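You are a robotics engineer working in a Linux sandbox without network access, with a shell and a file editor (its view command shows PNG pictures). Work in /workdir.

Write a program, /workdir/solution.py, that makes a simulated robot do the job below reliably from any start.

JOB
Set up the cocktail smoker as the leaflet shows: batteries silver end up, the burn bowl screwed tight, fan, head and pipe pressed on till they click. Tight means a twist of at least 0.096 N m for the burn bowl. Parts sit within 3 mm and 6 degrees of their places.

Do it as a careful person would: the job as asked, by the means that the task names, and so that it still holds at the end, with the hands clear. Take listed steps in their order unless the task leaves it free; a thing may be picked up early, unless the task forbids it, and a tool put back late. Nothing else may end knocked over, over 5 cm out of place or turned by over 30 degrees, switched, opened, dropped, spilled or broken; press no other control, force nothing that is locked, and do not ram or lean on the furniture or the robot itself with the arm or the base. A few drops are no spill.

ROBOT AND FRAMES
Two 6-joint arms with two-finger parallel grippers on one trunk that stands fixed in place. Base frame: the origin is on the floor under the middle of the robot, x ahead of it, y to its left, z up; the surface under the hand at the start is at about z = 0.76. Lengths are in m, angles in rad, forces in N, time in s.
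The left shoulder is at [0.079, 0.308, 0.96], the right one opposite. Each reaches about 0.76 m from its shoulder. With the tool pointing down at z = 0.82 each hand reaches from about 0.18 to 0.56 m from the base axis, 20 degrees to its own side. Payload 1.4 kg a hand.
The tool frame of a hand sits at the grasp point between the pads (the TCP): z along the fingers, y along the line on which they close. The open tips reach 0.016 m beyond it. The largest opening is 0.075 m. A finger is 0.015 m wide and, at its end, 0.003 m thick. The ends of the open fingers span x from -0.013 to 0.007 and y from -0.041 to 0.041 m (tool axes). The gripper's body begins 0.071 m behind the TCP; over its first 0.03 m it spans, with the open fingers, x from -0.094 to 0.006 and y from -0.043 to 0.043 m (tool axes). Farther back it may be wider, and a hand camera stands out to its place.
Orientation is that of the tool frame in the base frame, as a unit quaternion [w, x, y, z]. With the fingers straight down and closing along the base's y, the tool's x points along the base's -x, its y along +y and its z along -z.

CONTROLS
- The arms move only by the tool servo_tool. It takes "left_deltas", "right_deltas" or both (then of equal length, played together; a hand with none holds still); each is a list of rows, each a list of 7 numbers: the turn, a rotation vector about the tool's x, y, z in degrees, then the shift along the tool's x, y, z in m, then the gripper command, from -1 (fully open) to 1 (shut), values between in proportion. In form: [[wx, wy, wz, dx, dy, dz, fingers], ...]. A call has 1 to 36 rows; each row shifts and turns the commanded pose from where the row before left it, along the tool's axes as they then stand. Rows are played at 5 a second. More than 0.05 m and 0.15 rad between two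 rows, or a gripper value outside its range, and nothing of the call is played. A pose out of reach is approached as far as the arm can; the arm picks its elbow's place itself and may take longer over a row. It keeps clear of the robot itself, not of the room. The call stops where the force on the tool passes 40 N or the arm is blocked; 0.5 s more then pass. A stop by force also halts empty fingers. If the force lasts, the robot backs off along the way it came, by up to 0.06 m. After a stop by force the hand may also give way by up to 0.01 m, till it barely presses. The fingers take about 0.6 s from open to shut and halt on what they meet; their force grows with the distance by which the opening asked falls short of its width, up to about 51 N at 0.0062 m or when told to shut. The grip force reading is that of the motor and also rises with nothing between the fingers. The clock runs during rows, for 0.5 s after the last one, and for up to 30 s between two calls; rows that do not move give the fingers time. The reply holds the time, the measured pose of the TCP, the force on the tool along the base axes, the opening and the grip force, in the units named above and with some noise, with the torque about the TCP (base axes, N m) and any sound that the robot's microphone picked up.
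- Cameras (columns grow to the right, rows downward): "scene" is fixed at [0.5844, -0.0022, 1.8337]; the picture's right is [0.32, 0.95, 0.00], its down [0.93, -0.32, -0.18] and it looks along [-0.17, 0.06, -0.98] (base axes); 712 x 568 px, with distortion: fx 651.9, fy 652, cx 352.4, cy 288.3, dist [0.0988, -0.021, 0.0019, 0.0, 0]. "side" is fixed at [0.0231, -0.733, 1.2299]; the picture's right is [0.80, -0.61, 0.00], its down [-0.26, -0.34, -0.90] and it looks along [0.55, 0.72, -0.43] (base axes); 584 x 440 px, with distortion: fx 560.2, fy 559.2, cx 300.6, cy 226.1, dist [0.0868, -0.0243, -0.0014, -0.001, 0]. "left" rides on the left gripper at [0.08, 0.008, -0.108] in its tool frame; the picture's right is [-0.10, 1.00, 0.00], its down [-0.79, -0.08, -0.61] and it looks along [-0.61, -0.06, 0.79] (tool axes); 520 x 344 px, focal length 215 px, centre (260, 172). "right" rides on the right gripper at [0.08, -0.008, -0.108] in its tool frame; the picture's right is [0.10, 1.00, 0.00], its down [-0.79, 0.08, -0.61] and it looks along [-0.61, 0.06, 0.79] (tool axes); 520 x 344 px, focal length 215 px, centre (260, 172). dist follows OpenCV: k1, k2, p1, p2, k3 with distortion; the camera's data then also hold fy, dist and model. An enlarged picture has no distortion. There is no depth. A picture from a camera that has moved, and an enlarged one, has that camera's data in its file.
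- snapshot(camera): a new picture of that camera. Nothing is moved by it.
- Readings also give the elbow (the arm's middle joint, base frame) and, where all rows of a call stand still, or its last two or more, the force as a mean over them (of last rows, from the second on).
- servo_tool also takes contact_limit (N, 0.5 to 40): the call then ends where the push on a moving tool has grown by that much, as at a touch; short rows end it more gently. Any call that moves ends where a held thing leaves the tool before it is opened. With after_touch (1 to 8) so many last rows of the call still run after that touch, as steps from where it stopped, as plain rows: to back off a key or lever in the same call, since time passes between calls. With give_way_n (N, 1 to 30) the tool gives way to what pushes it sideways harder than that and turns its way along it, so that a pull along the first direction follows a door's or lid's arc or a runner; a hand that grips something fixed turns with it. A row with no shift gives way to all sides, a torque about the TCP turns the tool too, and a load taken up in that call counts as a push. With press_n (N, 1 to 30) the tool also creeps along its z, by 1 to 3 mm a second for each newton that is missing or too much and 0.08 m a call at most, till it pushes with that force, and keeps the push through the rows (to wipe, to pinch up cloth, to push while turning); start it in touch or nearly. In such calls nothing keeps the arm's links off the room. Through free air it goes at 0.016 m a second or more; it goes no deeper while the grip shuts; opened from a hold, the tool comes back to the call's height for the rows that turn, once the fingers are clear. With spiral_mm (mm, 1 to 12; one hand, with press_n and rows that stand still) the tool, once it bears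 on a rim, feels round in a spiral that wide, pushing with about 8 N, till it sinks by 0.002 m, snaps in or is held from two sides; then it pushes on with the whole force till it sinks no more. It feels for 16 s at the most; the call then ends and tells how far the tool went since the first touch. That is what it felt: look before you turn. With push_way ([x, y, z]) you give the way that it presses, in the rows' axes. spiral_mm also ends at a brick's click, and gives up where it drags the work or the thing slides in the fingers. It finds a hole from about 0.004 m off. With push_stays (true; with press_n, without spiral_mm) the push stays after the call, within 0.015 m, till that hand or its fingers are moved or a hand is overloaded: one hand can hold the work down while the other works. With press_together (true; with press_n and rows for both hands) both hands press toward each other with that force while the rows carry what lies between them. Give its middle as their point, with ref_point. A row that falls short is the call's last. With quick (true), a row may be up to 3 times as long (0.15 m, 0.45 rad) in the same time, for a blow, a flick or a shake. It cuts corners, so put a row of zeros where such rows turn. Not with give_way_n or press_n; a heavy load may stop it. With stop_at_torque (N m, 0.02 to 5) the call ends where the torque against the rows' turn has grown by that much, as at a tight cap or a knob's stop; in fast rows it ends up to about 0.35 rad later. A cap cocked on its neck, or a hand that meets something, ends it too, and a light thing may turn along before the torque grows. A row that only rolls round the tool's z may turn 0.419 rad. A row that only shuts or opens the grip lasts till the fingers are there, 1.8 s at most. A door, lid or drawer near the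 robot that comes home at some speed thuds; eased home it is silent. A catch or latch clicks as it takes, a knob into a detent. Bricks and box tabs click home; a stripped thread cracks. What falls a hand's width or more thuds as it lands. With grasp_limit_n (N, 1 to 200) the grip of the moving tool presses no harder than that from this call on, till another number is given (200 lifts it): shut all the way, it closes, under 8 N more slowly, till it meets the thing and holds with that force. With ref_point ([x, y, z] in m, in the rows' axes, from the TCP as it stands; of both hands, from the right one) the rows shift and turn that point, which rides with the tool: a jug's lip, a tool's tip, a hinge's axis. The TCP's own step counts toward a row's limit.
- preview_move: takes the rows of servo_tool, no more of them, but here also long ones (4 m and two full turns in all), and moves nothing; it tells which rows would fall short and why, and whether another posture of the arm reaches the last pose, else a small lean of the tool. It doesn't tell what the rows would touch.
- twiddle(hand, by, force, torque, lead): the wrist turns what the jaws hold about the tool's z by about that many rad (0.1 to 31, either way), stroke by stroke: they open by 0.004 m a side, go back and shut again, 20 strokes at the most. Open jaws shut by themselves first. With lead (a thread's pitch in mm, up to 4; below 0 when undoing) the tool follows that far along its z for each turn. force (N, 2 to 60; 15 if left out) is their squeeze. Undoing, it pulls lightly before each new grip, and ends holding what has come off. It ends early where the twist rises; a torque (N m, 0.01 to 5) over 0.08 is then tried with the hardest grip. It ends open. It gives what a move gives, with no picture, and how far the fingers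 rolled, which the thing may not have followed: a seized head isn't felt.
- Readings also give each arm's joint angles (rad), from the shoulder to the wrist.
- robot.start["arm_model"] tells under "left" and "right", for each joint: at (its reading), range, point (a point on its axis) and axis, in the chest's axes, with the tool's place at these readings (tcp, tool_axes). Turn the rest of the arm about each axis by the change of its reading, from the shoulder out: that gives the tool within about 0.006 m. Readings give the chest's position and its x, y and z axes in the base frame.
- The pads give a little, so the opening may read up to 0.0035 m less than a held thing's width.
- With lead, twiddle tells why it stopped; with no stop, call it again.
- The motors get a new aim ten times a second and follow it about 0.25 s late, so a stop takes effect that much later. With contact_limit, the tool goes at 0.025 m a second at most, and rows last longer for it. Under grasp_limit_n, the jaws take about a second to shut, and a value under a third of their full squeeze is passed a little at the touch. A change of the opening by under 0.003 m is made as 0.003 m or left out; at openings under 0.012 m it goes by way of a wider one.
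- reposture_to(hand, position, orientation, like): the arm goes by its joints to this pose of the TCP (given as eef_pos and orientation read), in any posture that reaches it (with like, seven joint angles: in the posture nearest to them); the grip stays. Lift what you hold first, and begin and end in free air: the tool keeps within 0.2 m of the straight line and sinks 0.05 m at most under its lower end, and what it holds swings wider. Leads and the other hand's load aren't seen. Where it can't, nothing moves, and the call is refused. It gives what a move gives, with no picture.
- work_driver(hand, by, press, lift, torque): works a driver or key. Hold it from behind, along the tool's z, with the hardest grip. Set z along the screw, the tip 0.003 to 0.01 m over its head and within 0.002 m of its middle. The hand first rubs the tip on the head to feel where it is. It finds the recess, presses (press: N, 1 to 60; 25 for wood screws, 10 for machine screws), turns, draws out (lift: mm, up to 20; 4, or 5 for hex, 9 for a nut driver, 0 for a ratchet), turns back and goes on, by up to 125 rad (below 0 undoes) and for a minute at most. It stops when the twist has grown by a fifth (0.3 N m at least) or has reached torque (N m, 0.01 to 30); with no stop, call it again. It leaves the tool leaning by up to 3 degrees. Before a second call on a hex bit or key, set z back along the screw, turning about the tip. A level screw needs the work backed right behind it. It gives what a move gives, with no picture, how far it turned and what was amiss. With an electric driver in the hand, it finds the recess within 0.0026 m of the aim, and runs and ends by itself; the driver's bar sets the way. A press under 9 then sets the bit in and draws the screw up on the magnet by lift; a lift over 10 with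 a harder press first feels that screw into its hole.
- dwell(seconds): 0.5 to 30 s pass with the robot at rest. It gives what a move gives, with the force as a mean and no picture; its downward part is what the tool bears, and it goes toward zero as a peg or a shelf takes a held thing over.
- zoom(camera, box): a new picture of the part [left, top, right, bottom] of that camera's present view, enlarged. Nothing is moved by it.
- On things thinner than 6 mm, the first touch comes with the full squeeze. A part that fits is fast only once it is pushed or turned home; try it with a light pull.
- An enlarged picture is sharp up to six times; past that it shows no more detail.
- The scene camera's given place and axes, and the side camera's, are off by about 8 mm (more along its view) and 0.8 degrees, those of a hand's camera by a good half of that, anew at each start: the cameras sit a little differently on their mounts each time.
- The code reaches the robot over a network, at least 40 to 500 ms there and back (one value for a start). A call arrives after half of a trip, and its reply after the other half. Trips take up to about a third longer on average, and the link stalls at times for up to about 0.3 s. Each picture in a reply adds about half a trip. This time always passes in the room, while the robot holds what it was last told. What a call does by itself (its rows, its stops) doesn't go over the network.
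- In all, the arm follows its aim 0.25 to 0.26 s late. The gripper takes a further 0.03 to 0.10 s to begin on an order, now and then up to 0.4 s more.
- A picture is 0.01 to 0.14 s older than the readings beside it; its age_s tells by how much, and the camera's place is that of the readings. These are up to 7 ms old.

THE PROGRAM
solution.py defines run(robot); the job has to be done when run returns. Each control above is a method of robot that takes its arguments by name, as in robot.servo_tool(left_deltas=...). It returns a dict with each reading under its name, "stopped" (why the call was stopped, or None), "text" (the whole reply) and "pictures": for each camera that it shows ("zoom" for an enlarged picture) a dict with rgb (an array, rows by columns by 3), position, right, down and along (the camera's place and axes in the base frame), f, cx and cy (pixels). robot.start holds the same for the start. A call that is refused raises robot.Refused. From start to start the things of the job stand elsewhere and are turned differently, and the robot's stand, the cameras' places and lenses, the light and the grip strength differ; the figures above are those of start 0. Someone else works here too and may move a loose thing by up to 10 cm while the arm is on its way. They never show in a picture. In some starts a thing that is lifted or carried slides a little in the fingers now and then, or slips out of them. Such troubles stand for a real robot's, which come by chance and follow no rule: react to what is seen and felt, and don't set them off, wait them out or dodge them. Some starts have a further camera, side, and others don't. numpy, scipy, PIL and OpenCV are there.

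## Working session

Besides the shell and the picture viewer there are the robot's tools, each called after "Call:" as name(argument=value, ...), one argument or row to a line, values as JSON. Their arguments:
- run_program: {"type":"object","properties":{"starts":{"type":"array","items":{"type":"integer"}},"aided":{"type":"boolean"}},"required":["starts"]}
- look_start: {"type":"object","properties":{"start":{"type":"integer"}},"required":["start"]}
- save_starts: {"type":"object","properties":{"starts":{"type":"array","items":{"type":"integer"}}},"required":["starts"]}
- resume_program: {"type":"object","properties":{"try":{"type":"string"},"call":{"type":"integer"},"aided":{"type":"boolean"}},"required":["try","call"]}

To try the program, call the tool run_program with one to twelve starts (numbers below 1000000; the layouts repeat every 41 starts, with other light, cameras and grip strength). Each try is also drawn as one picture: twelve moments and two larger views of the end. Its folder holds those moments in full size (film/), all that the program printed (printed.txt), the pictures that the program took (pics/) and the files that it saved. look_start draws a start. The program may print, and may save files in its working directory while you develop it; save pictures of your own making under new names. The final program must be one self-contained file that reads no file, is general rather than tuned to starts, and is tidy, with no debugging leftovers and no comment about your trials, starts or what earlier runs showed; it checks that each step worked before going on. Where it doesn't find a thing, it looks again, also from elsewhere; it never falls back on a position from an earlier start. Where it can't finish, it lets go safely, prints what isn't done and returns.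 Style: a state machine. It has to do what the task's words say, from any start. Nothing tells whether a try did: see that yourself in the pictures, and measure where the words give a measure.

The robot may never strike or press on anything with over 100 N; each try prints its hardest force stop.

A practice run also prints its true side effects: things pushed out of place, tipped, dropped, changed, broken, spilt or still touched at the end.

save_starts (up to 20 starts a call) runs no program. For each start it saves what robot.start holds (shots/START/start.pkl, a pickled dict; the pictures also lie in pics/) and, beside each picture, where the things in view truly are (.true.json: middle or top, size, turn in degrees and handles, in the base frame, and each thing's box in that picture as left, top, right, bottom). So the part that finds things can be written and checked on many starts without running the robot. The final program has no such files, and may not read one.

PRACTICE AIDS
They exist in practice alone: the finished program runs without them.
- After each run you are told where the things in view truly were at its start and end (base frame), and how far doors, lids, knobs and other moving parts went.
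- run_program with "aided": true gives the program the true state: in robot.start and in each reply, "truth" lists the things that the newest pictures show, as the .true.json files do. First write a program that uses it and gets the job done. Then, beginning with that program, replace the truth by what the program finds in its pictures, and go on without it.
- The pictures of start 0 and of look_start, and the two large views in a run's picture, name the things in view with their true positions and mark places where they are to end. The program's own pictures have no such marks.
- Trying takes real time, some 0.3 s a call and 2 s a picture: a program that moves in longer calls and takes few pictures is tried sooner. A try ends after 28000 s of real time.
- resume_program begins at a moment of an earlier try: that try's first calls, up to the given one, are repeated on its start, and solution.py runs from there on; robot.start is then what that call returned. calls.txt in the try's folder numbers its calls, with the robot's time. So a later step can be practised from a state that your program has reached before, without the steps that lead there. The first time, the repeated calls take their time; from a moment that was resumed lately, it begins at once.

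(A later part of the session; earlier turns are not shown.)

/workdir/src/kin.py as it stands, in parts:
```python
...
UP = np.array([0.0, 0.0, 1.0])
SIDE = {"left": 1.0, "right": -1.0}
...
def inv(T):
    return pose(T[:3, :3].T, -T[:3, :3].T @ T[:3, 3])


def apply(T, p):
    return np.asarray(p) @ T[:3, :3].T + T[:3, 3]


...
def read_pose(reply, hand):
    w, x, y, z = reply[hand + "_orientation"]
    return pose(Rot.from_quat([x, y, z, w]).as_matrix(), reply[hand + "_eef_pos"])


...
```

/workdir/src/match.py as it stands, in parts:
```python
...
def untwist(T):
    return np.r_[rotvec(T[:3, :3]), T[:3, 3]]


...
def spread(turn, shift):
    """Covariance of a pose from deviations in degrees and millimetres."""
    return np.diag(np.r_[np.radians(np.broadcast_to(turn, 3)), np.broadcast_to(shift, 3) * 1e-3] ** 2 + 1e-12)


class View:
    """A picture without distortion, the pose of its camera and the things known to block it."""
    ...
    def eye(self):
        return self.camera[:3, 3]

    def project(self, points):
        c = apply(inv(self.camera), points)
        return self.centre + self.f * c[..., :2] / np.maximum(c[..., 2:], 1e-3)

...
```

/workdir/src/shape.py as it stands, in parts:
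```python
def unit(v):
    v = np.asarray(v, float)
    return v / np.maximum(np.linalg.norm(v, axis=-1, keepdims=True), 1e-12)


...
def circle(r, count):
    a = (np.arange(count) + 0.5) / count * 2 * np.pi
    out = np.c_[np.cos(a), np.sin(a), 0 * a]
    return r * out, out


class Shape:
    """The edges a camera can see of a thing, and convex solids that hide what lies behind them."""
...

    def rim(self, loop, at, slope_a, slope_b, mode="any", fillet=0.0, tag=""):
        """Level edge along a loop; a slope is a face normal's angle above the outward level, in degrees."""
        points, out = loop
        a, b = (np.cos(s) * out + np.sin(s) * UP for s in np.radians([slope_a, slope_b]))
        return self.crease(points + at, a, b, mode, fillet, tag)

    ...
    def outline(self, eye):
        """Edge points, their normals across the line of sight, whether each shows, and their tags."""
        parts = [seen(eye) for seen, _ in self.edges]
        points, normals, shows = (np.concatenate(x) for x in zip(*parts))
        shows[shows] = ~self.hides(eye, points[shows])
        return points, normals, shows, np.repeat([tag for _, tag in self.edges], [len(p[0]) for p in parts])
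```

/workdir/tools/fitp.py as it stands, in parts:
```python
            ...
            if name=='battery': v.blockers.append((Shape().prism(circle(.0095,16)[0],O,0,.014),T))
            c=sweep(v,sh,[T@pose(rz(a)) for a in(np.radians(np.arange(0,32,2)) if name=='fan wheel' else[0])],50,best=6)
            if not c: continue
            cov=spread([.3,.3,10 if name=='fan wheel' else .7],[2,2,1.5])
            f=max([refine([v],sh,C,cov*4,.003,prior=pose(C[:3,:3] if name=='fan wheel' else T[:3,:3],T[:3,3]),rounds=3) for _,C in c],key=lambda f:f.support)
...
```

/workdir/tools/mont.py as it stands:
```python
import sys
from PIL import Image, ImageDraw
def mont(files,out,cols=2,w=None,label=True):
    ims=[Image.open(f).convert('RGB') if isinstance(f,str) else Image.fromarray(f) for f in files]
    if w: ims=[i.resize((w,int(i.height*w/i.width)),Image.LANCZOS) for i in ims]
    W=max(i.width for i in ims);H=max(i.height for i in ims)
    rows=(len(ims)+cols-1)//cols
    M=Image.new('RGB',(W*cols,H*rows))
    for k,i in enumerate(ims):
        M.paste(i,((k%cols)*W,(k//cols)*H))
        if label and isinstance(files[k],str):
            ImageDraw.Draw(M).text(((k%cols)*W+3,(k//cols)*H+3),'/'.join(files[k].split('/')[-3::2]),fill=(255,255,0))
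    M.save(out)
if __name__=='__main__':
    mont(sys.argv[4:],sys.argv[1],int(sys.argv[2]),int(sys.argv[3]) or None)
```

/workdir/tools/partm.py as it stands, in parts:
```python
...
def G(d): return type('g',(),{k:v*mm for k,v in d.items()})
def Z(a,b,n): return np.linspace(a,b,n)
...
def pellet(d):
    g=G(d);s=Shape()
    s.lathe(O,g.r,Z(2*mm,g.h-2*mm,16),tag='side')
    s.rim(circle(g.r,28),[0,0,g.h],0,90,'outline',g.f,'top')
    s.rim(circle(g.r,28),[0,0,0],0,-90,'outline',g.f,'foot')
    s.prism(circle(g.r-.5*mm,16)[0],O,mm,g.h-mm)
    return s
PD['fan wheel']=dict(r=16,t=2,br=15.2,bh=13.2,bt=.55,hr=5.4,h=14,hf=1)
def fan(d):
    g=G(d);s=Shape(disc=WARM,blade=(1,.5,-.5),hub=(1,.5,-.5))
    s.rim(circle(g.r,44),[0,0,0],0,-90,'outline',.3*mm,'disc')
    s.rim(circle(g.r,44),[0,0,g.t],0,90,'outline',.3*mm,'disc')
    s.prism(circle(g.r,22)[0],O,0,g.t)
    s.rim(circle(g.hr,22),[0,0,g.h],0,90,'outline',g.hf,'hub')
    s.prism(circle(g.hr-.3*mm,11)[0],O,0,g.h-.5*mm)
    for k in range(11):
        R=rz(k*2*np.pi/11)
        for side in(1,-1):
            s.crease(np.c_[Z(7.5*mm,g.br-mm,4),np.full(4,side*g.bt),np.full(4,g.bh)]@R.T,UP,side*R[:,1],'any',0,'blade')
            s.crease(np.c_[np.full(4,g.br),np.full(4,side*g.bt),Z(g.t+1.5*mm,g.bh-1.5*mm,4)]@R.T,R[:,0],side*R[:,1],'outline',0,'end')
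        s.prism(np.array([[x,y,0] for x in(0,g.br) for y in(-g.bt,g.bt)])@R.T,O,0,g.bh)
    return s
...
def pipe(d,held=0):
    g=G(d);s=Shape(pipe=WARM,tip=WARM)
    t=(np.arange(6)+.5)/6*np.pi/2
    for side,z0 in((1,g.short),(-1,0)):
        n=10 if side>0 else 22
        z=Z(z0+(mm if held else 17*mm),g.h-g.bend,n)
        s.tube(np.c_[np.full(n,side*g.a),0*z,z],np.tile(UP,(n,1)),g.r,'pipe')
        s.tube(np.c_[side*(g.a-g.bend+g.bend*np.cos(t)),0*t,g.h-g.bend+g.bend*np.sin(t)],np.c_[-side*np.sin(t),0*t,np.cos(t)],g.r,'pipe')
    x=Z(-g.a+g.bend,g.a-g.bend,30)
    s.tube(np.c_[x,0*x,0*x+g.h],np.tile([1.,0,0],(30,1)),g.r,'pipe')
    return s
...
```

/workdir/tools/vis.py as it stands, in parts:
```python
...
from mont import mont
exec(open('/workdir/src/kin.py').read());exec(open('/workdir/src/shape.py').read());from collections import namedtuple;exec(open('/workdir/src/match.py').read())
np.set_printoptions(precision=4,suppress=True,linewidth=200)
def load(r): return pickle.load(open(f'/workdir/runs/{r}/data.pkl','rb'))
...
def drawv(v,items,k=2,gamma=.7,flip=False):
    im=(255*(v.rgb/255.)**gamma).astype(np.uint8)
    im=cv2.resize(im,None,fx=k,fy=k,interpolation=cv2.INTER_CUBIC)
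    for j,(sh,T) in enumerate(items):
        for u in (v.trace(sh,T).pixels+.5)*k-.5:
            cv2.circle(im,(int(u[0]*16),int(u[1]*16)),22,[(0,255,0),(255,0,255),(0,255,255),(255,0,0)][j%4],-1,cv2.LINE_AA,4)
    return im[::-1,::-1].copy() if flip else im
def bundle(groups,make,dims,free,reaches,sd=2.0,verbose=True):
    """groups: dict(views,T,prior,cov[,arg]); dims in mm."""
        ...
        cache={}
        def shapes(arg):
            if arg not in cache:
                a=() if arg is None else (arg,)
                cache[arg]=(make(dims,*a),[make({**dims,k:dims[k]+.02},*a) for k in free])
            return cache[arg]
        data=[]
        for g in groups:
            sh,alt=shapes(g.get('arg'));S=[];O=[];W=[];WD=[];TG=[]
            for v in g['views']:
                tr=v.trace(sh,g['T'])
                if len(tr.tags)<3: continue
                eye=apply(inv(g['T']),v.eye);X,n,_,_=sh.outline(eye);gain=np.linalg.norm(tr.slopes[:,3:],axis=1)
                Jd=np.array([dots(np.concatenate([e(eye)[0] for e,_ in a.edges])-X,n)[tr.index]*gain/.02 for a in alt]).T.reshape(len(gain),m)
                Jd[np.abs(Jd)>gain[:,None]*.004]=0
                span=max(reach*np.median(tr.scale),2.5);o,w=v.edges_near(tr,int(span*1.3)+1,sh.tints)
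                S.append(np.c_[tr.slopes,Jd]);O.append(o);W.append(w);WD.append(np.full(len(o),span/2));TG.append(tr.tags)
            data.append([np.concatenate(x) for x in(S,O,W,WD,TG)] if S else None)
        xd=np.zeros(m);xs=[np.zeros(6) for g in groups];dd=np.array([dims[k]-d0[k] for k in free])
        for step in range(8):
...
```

View /workdir/tmp/m.png

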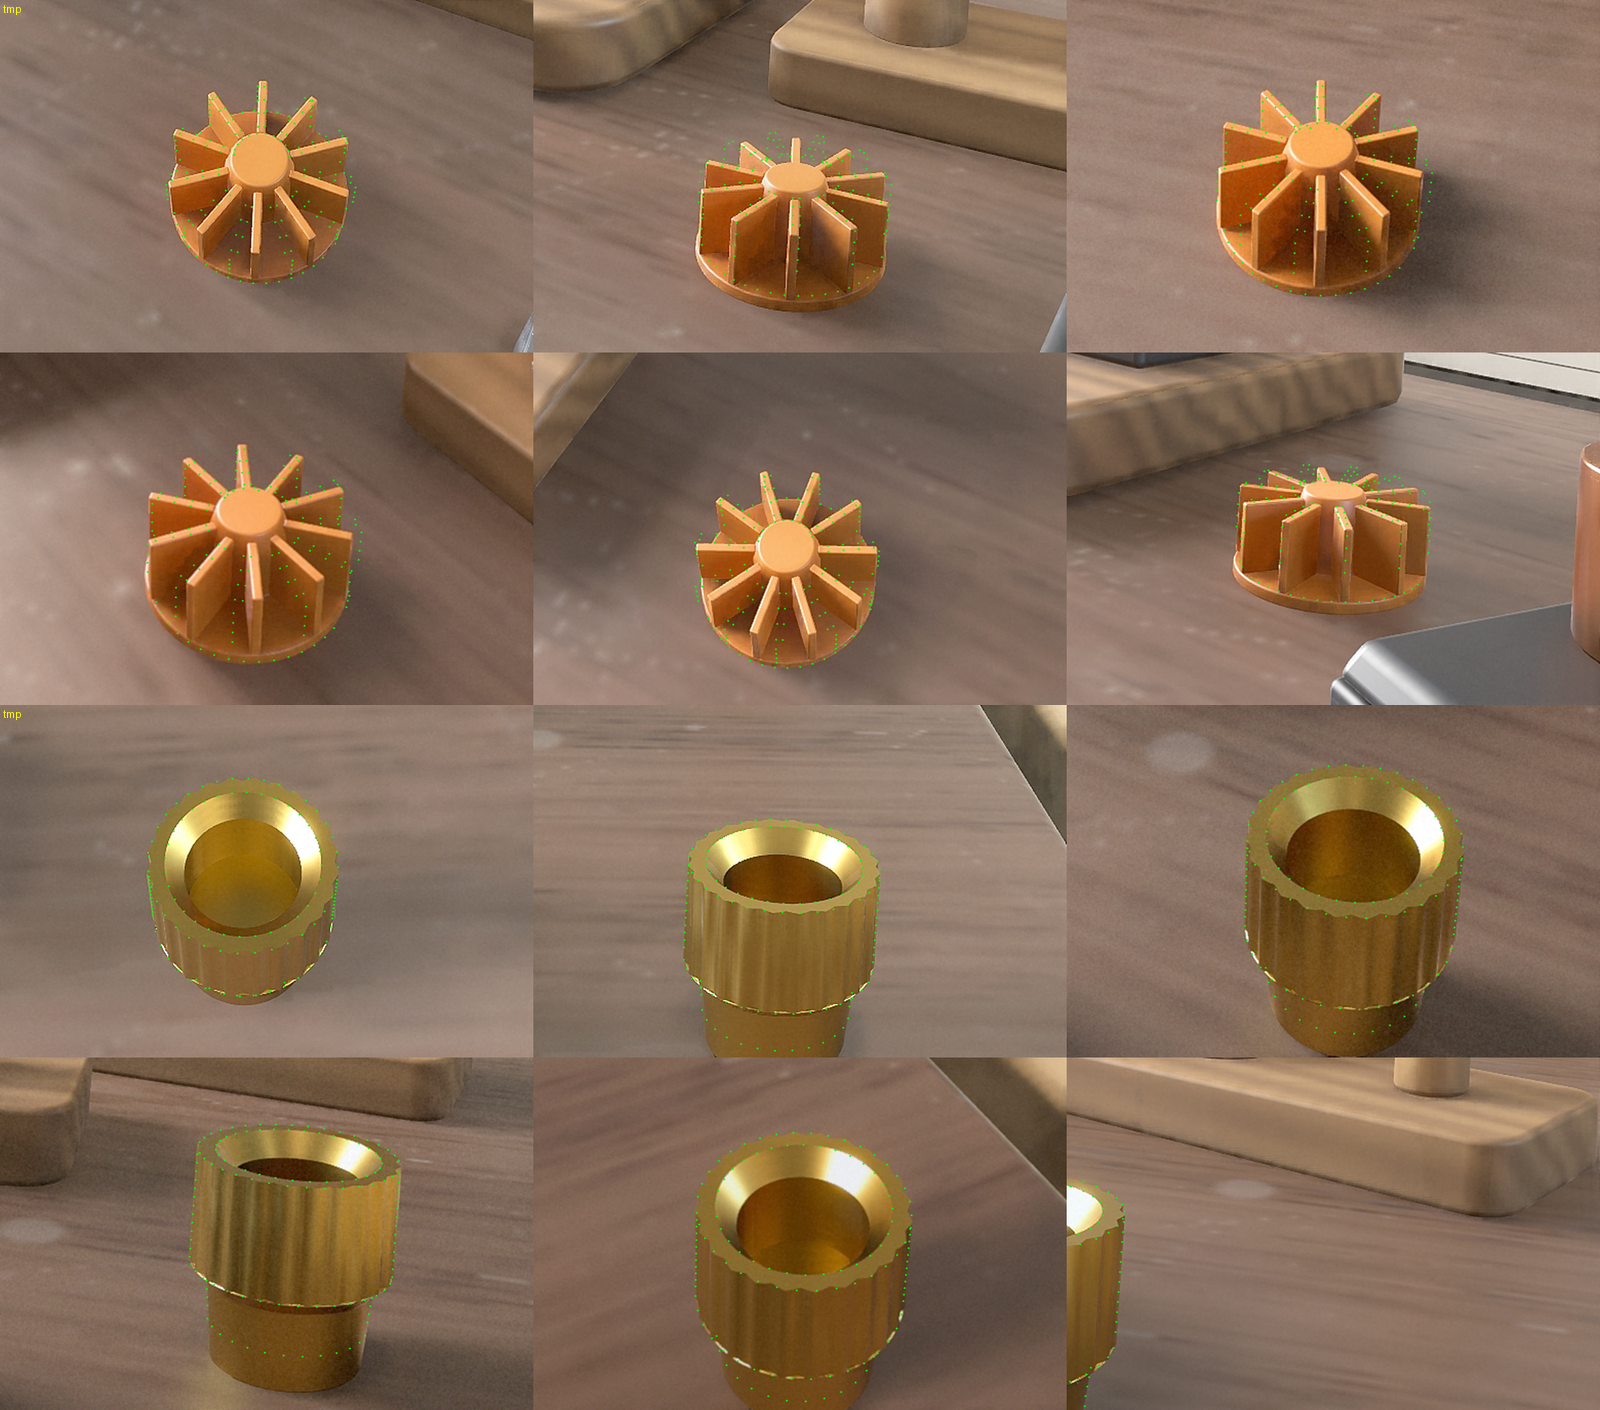

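```bash
cd /workdir && sed -i 's/for k in range(11):/for k in range(10):/; s/R=rz(k\*2\*np.pi\/11)/R=rz(k*np.pi\/5)/' tools/partm.py && sed -i 's/np.arange(0,32,2)/np.arange(0,36,3)/; s/\[2,2,1.5\])/[3,3,4])/' tools/fitp.py
sed -i "s/PD\['burn bowl'\]=.*/PD['burn bowl']=dict(r=13.5,h=26,z=11.5,fr=11,ci=11.2,f2=11)/; s/PD\['battery'\]=.*/PD['battery']=dict(r=7.1,h=48.2,band=33.2,nr=2.4,nh=50,f=.3)/; s/PD\['smoke pipe'\]=.*/PD['smoke pipe']=dict(a=61,r=5,h=78,bend=20,short=34)/; s/PD\['smoker head'\]=.*/PD['smoker head']=dict(a=38,b=27,sh=24,top=29,ta=36.8,tb=26,tf=3,kx=-24.4,kr=9,kh=44.6,sx=18,sr=4.8,st=38,sc=4)/; s/PD\['smoke dome'\]=.*/PD['smoke dome']=dict(r=55,z=63,e=48,kr=12,kz=110,h=130,ci=7.2)/" tools/partm.py
python tools/fitp.py "fan wheel" r; python tools/fitp.py "burn bowl" ; python tools/fitp.py battery h;python tools/fitp.py "smoke pipe" h; python tools/fitp.py "smoke dome" h; python tools/fitp.py "smoker head" a,b; python tools/fitp.py "oak pellet" h; python tools/mont.py tmp/m.png 1 1500 tmp/fit_wheel.png tmp/fit_pipe.png  tmp/fit_glass.png
```

```text
t=2.11(0.08) br=16.31(0.03) bh=11.61(0.05) bt=0.04(0.01) hr=4.79(0.06) h=12.61(0.14) hf=0.88(0.32)
{'disc': 0.52, 'end': 0.58, 'hub': 0.79, 'blade': 0.68} support [0.58 0.58 0.63 0.71]
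{'r': 16.0, 't': 2.11, 'br': 16.31, 'bh': 11.61, 'bt': 0.04, 'hr': 4.79, 'h': 12.61, 'hf': 0.88}
offs [-1.8673  0.8744  0.1555] [1.5564 0.9728 1.77  ]
r=13.52(0.06) h=26.24(0.13) z=11.85(0.09) fr=10.12(0.06) ci=11.15(0.05) f2=11.35(0.11)
{'side': 0.83, 'foot': 0.8, 'mouth': 0.88, 'top': 0.67, 'skirt': 0.84, 'lip': 0.57} support [0.7  0.73 0.78 0.85]
{'r': 13.52, 'h': 26.24, 'z': 11.85, 'fr': 10.12, 'ci': 11.15, 'f2': 11.35}
offs [-1.9799  0.2671 -4.2553] [1.7618 3.344  2.533 ]
r=7.11(0.03) band=33.36(0.07) nr=2.36(0.08) nh=50.11(0.09) f=0.09(0.09)
{'top': 0.89, 'blue': 0.9, 'silver': 0.83, 'nub': 0.51, 'band': 0.89} support [0.8  0.82 0.85 0.91]
{'r': 7.11, 'h': 48.2, 'band': 33.36, 'nr': 2.36, 'nh': 50.11, 'f': 0.09}
offs [-0.4806  0.0142 -1.623 ] [1.5703 2.6353 1.9459]
a=60.98(0.30) r=4.92(0.03) bend=19.85(0.25) short=34.00(2.00)
{'pipe': 0.74} support [0.71 0.71 0.74 0.79]
{'a': 60.98, 'r': 4.92, 'h': 78.0, 'bend': 19.85, 'short': 34.0}
offs [-0.3546 -1.0635 -3.5405] [3.6682 4.2272 2.3169]
r=54.60(0.22) z=66.00(0.47) e=46.72(0.54) kr=11.99(0.05) kz=110.01(0.08) ci=7.17(0.04)
{'mouth': 0.74, 'cap': 0.58, 'knob': 0.85, 'wall': 0.73, 'lip': 0.76} support [0.61 0.69 0.78 0.85]
{'r': 54.6, 'z': 66.0, 'e': 46.72, 'kr': 11.99, 'kz': 110.01, 'h': 130.0, 'ci': 7.17}
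offs [-0.8346  4.2039 -1.8233] [1.6278 2.6398 1.1105]
sh=24.00(2.00) top=29.29(0.07) ta=36.86(0.08) tb=26.09(0.14) tf=3.30(0.24) kx=-24.49(0.05) kr=9.01(0.02) kh=44.81(0.08) sx=17.96(0.05) sr=4.78(0.04) st=38.13(0.17) sc=4.06(0.19)
{'stud': 0.73, 'socket': 0.82, 'foot': 0.95, 'top': 0.83, 'upright': 0.89, 'mouth': 0.87} support [0.71 0.79 0.85 0.91]
{'a': 38.0, 'b': 27.0, 'sh': 24.0, 'top': 29.29, 'ta': 36.86, 'tb': 26.09, 'tf': 3.3, 'kx': -24.49, 'kr': 9.01, 'kh': 44.81, 'sx': 17.96, 'sr': 4.78, 'st': 38.13, 'sc': 4.06}
offs [-2.7768 -0.6162 -2.4862] [1.403  1.9263 2.9336]
r=7.65(0.03) f=1.39(0.10)
{'top': 0.86, 'foot': 0.83, 'side': 0.86} support [0.78 0.81 0.86 0.92]
{'r': 7.65, 'h': 30.0, 'f': 1.39}
offs [-0.7931 -0.7641 -2.9207] [1.8856 3.8142 1.3882]
```

View /workdir/tmp/m.png

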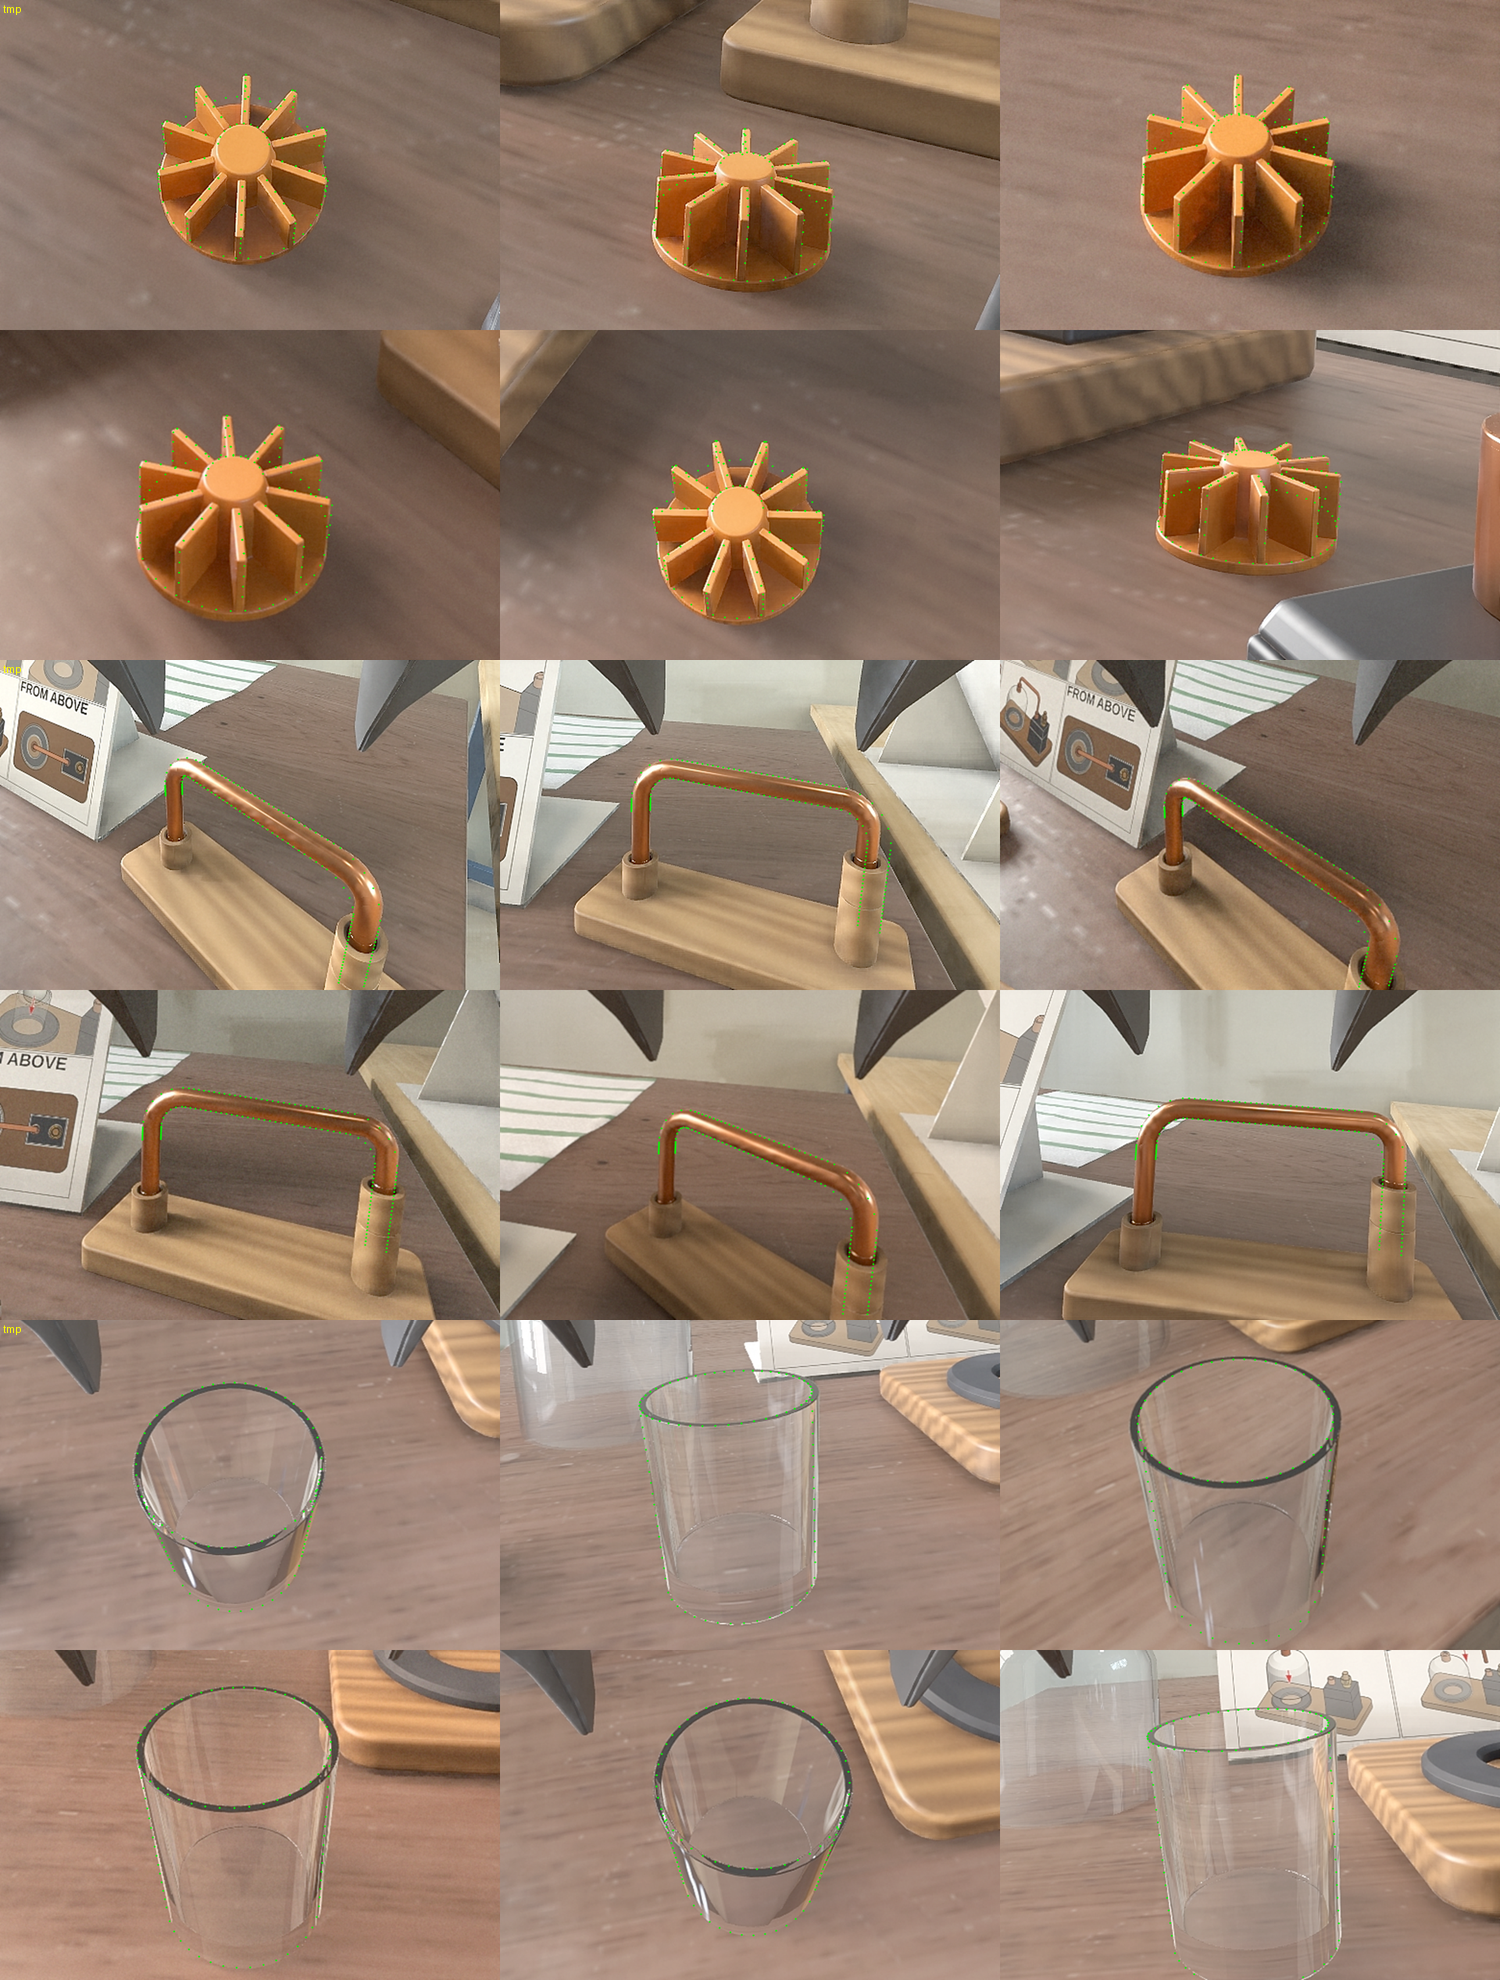

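```bash
cd /workdir && python - <<'E'
s=open('tools/partm.py').read()
s=s.replace("np.full(4,g.bh)]@R.T,UP,side*R[:,1],'any',0,'blade')","np.full(4,g.bh)]@R.T,side*R[:,1],UP,'any',0,'blade')")
s=s.replace("dict(r=16,t=2,br=15.2,bh=13.2,bt=.55,hr=5.4,h=14,hf=1)","dict(r=16,t=2,br=15.5,bh=13,bt=.55,hr=5.2,h=14,hf=1)")
s=s.replace("for side,z0 in((1,g.short),(-1,0)):\n        n=10 if side>0 else 22","for side,z0 in((-1,g.short),(1,0)):\n        n=8 if side<0 else 22")
s=s.replace("g=G(d);s=Shape()\n    s.rim(circle(g.r,48)","g=G(d);s=Shape(rim=(-1,-.8,-.6),inner=(-1,-.8,-.6))\n    s.rim(circle(g.r,48)")
open('tools/partm.py','w').write(s)
E
python tools/fitp.py "fan wheel" r;python tools/fitp.py "smoke pipe" h; python tools/fitp.py "rocks glass" h; python tools/fitp.py "ice ball" r
cat > tools/fing.py <<'E'
exec(open('/workdir/tools/vis.py').read());exec(open('/workdir/tools/boardm.py').read())
ims=[]
for r,h in [('006_start0','right'),('006_start5','left')]:
    log,pics,tr=load(r)
    P=[p for p in pics if p['tag']=='fing' and p['cam']==h]
    for p in (P[1],P[7]):
        T=read_pose(p['read'],h);v=View(p);w=p['read'][h+'_grip_width'];print(w,apply(inv(T),v.eye))
        im=(255*(p['rgb']/255.)**.6).astype(np.uint8);im=cv2.resize(im,None,fx=1.8,fy=1.8,interpolation=cv2.INTER_CUBIC)
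        for z in range(-40,17,8):
            for y in (0,5,10):
              for s in (1,-1):
                u=v.project(apply(T,np.array([5,s*(w*500+y),z])*1e-3))*1.8
                cv2.circle(im,(int(u[0]),int(u[1])),2 if z else 4,(255,0,0),-1)
        ims.append(im[::-1,::-1].copy())
mont(ims,'/workdir/tmp/m.png',2)
E
python tools/fing.py
```

```text
t=0.60(0.15) br=16.11(0.03) bh=11.11(0.06) bt=0.69(0.01) hr=4.96(0.07) h=12.04(0.14) hf=-0.21(0.34)
{'disc': 0.73, 'end': 0.86, 'blade': 0.92, 'hub': 0.84} support [0.82 0.83 0.87 0.91]
{'r': 16.0, 't': 0.6, 'br': 16.11, 'bh': 11.11, 'bt': 0.69, 'hr': 4.96, 'h': 12.04, 'hf': -0.21}
offs [-1.7698  0.9308 -0.546 ] [1.5172 0.8857 1.766 ]
a=60.60(0.30) r=4.87(0.03) bend=19.73(0.25) short=34.00(2.00)
{'pipe': 0.84} support [0.76 0.8  0.86 0.88]
{'a': 60.6, 'r': 4.87, 'h': 78.0, 'bend': 19.73, 'short': 34.0}
offs [-0.2281 -0.9833 -3.7714] [2.418  4.4125 1.8167]
r=29.34(0.05) ri=27.19(0.05) fr=25.58(0.06)
{'foot': 0.63, 'side': 0.85, 'rim': 0.88, 'inner': 0.91} support [0.78 0.8  0.86 0.92]
{'r': 29.34, 'ri': 27.19, 'h': 64.0, 'fr': 25.58}
offs [-1.046   3.3078 -2.4   ] [1.1816 2.142  1.9397]
z=22.86(0.07) mr=22.04(0.02) mh=9.72(0.06)
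{'ball': 0.86, 'mould': 0.9, 'edge': 0.91} support [0.74 0.8  0.89 0.94]
{'r': 20.0, 'z': 22.86, 'mr': 22.04, 'mh': 9.72}
offs [-4.7511  5.3507 -0.9001] [1.5251 2.9696 1.3509]
0.075 [ 0.0789 -0.0086 -0.1083]
0.0 [ 0.0787 -0.0086 -0.1084]
0.0751 [ 0.0795  0.0068 -0.108 ]
0.0 [ 0.0796  0.0069 -0.1078]
```

View /workdir/tmp/m.png

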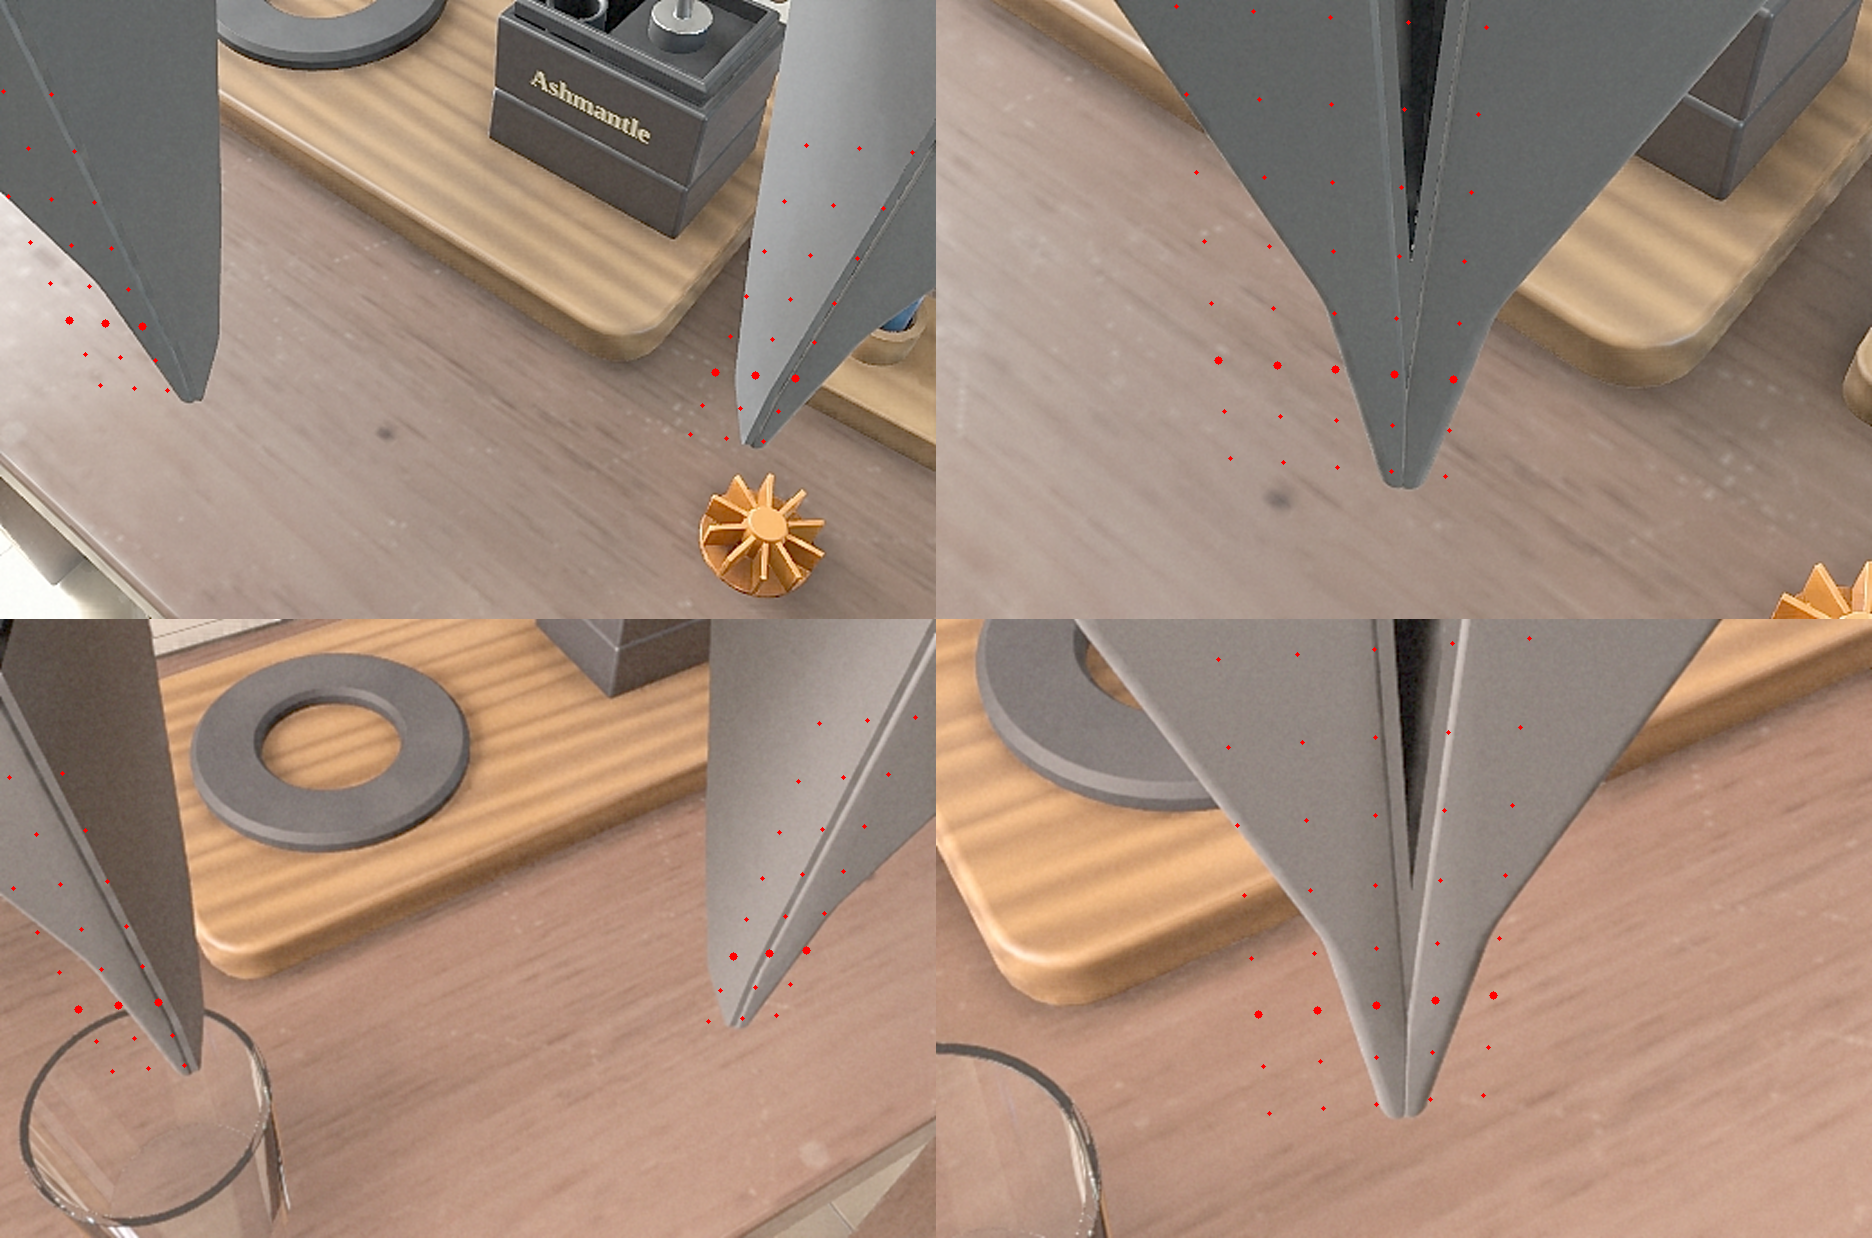

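```bash
cd /workdir && python - <<'E'
s=open('tools/vis.py').read()
s=s.replace("""            sh,alt=shapes(g.get('arg'));S=[];O=[];W=[];WD=[];TG=[]
            for v in g['views']:
""","""            S=[];O=[];W=[];WD=[];TG=[]
            for v in g['views']:
                sh,alt=shapes(getattr(v,'arg',g.get('arg')))
""")
open('tools/vis.py','w').write(s)
E
cat >> tools/partm.py <<'E'
FD=dict(x0=4,x1=5,x2=5,x3=5,t0=2,t1=6.8,t2=14,t3=24,zk=-5,zt=16.5,b0=-2,b1=-10,b2=-25,b3=-50,zb=8,i3=2,i0=0)
def jaws(d,w):
    g=G(d);s=Shape(outer=(-1,0,1),inner=(-1,0,1),tip=(-1,0,1))
    outer=np.array([[g.x0,g.t0,g.zt-mm],[g.x1,g.t1,g.zk],[g.x2,g.t2,-22*mm],[g.x3,g.t3,-45*mm]])
    inner=np.array([[g.b0,g.i0,g.zt-mm],[g.b1,g.i0,g.zb],[g.b2,0,-15*mm],[g.b3,g.i3,-45*mm]])
    for side in(1,-1):
        for line,tag,out in((outer,'outer',1),(inner,'inner',-1)):
            if tag=='inner' and w<.03: continue
            line=line*[1,side,1]+[0,side*w/2,0]
            for a,b in zip(line,line[1:]):
                t=Z(.1,.9,8)[:,None];s.wire(a+(b-a)*t,b-a,[0,side*out,0],tag)
        s.wire(np.array([[g.x0-1.5*mm,side*(w/2+y*mm),g.zt] for y in(.4,.8,1.2)]),[0,1,0],[.5,0,1],'tip')
    return s
E
python - <<'E'
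s=open('/workdir/src/shape.py').read()
s=s.replace("    def rim(self","""    def wire(self, points, tangent, outward, tag=""):
        \"\"\"Edge that is always part of the outline.\"\"\"
        def seen(eye):
            normal = unit(np.cross(tangent, eye - points))
            return points, normal * np.sign(normal @ outward)[:, None], np.ones(len(points), bool)

        self.edges.append((seen, tag))
        return self

    def rim(self""",1)
open('/workdir/src/shape.py','w').write(s)
E
cat > tools/fitf.py <<'E'
exec(open('/workdir/tools/vis.py').read());exec(open('/workdir/tools/boardm.py').read());exec(open('/workdir/tools/partm.py').read())
groups=[]
for r in ['006_start0','006_start2','006_start5','006_start9']:
    log,pics,tr=load(r)
    for h in SIDE:
        P=[p for p in pics if p['tag']=='fing' and p['cam']==h];vs=[]
        for p in P:
            v=View(p,inv(p['tool'])@p['camera']);v.arg=round(p['read'][h+'_grip_width'],4);vs.append(v)
        groups.append(dict(views=vs,T=np.eye(4),prior=np.eye(4),cov=spread(.4,1.5),name=(r,h)))
d=bundle(groups,jaws,FD,list(FD),[.006,.004,.004,.003,.002,.0015,.001,.0007,.0007],sd=4)
print(d)
for g in groups: print(g['name'],np.round(np.degrees(untwist(g['T'])[:3]),2),np.round(untwist(g['T'])[3:]*1e3,2),round(g['support'],2))
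mont([drawv(groups[i]['views'][j],[(jaws(d,groups[i]['views'][j].arg),groups[i]['T'])],2,flip=True) for i in(1,4) for j in(1,3,7)],'/workdir/tmp/m.png',3,640)
E
python tools/fitf.py
```

```text
x0=7.98(0.53) x1=8.44(0.51) x2=8.89(0.52) x3=9.46(0.55) t0=1.61(0.06) t1=6.22(0.08) t2=8.60(0.21) t3=17.89(0.26) zk=-15.14(0.56) zt=13.39(0.57) b0=-6.11(0.82) b1=-15.52(1.20) b2=-26.99(0.62) b3=-57.18(2.33) zb=2.33(1.48) i3=2.78(0.48) i0=-0.04(0.09)
{'outer': 0.75, 'tip': 0.82, 'inner': 0.81} support [0.64 0.71 0.8  0.81]
{'x0': 7.98, 'x1': 8.44, 'x2': 8.89, 'x3': 9.46, 't0': 1.61, 't1': 6.22, 't2': 8.6, 't3': 17.89, 'zk': -15.14, 'zt': 13.39, 'b0': -6.11, 'b1': -15.52, 'b2': -26.99, 'b3': -57.18, 'zb': 2.33, 'i3': 2.78, 'i0': -0.04}
('006_start0', 'left') [ 0.19 -0.23  0.12] [-0.89  1.49  1.1 ] 0.81
('006_start0', 'right') [ 0.19  0.17 -0.25] [ 0.73 -0.82 -1.65] 0.8
('006_start2', 'left') [ 0.12 -0.22  0.33] [-0.37  0.68  0.49] 0.81
('006_start2', 'right') [-0.47  0.1  -0.27] [-0.29  0.27 -1.08] 0.64
('006_start5', 'left') [ 0.25 -0.08  0.14] [0.11 0.56 1.11] 0.81
('006_start5', 'right') [-0.01  0.27  0.23] [ 0.42  0.48 -1.28] 0.74
('006_start9', 'left') [ 0.16 -0.04  0.16] [ 0.74  0.44 -0.02] 0.8
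('006_start9', 'right') [-0.36  0.16 -0.16] [-0.88  0.84  0.72] 0.76
```

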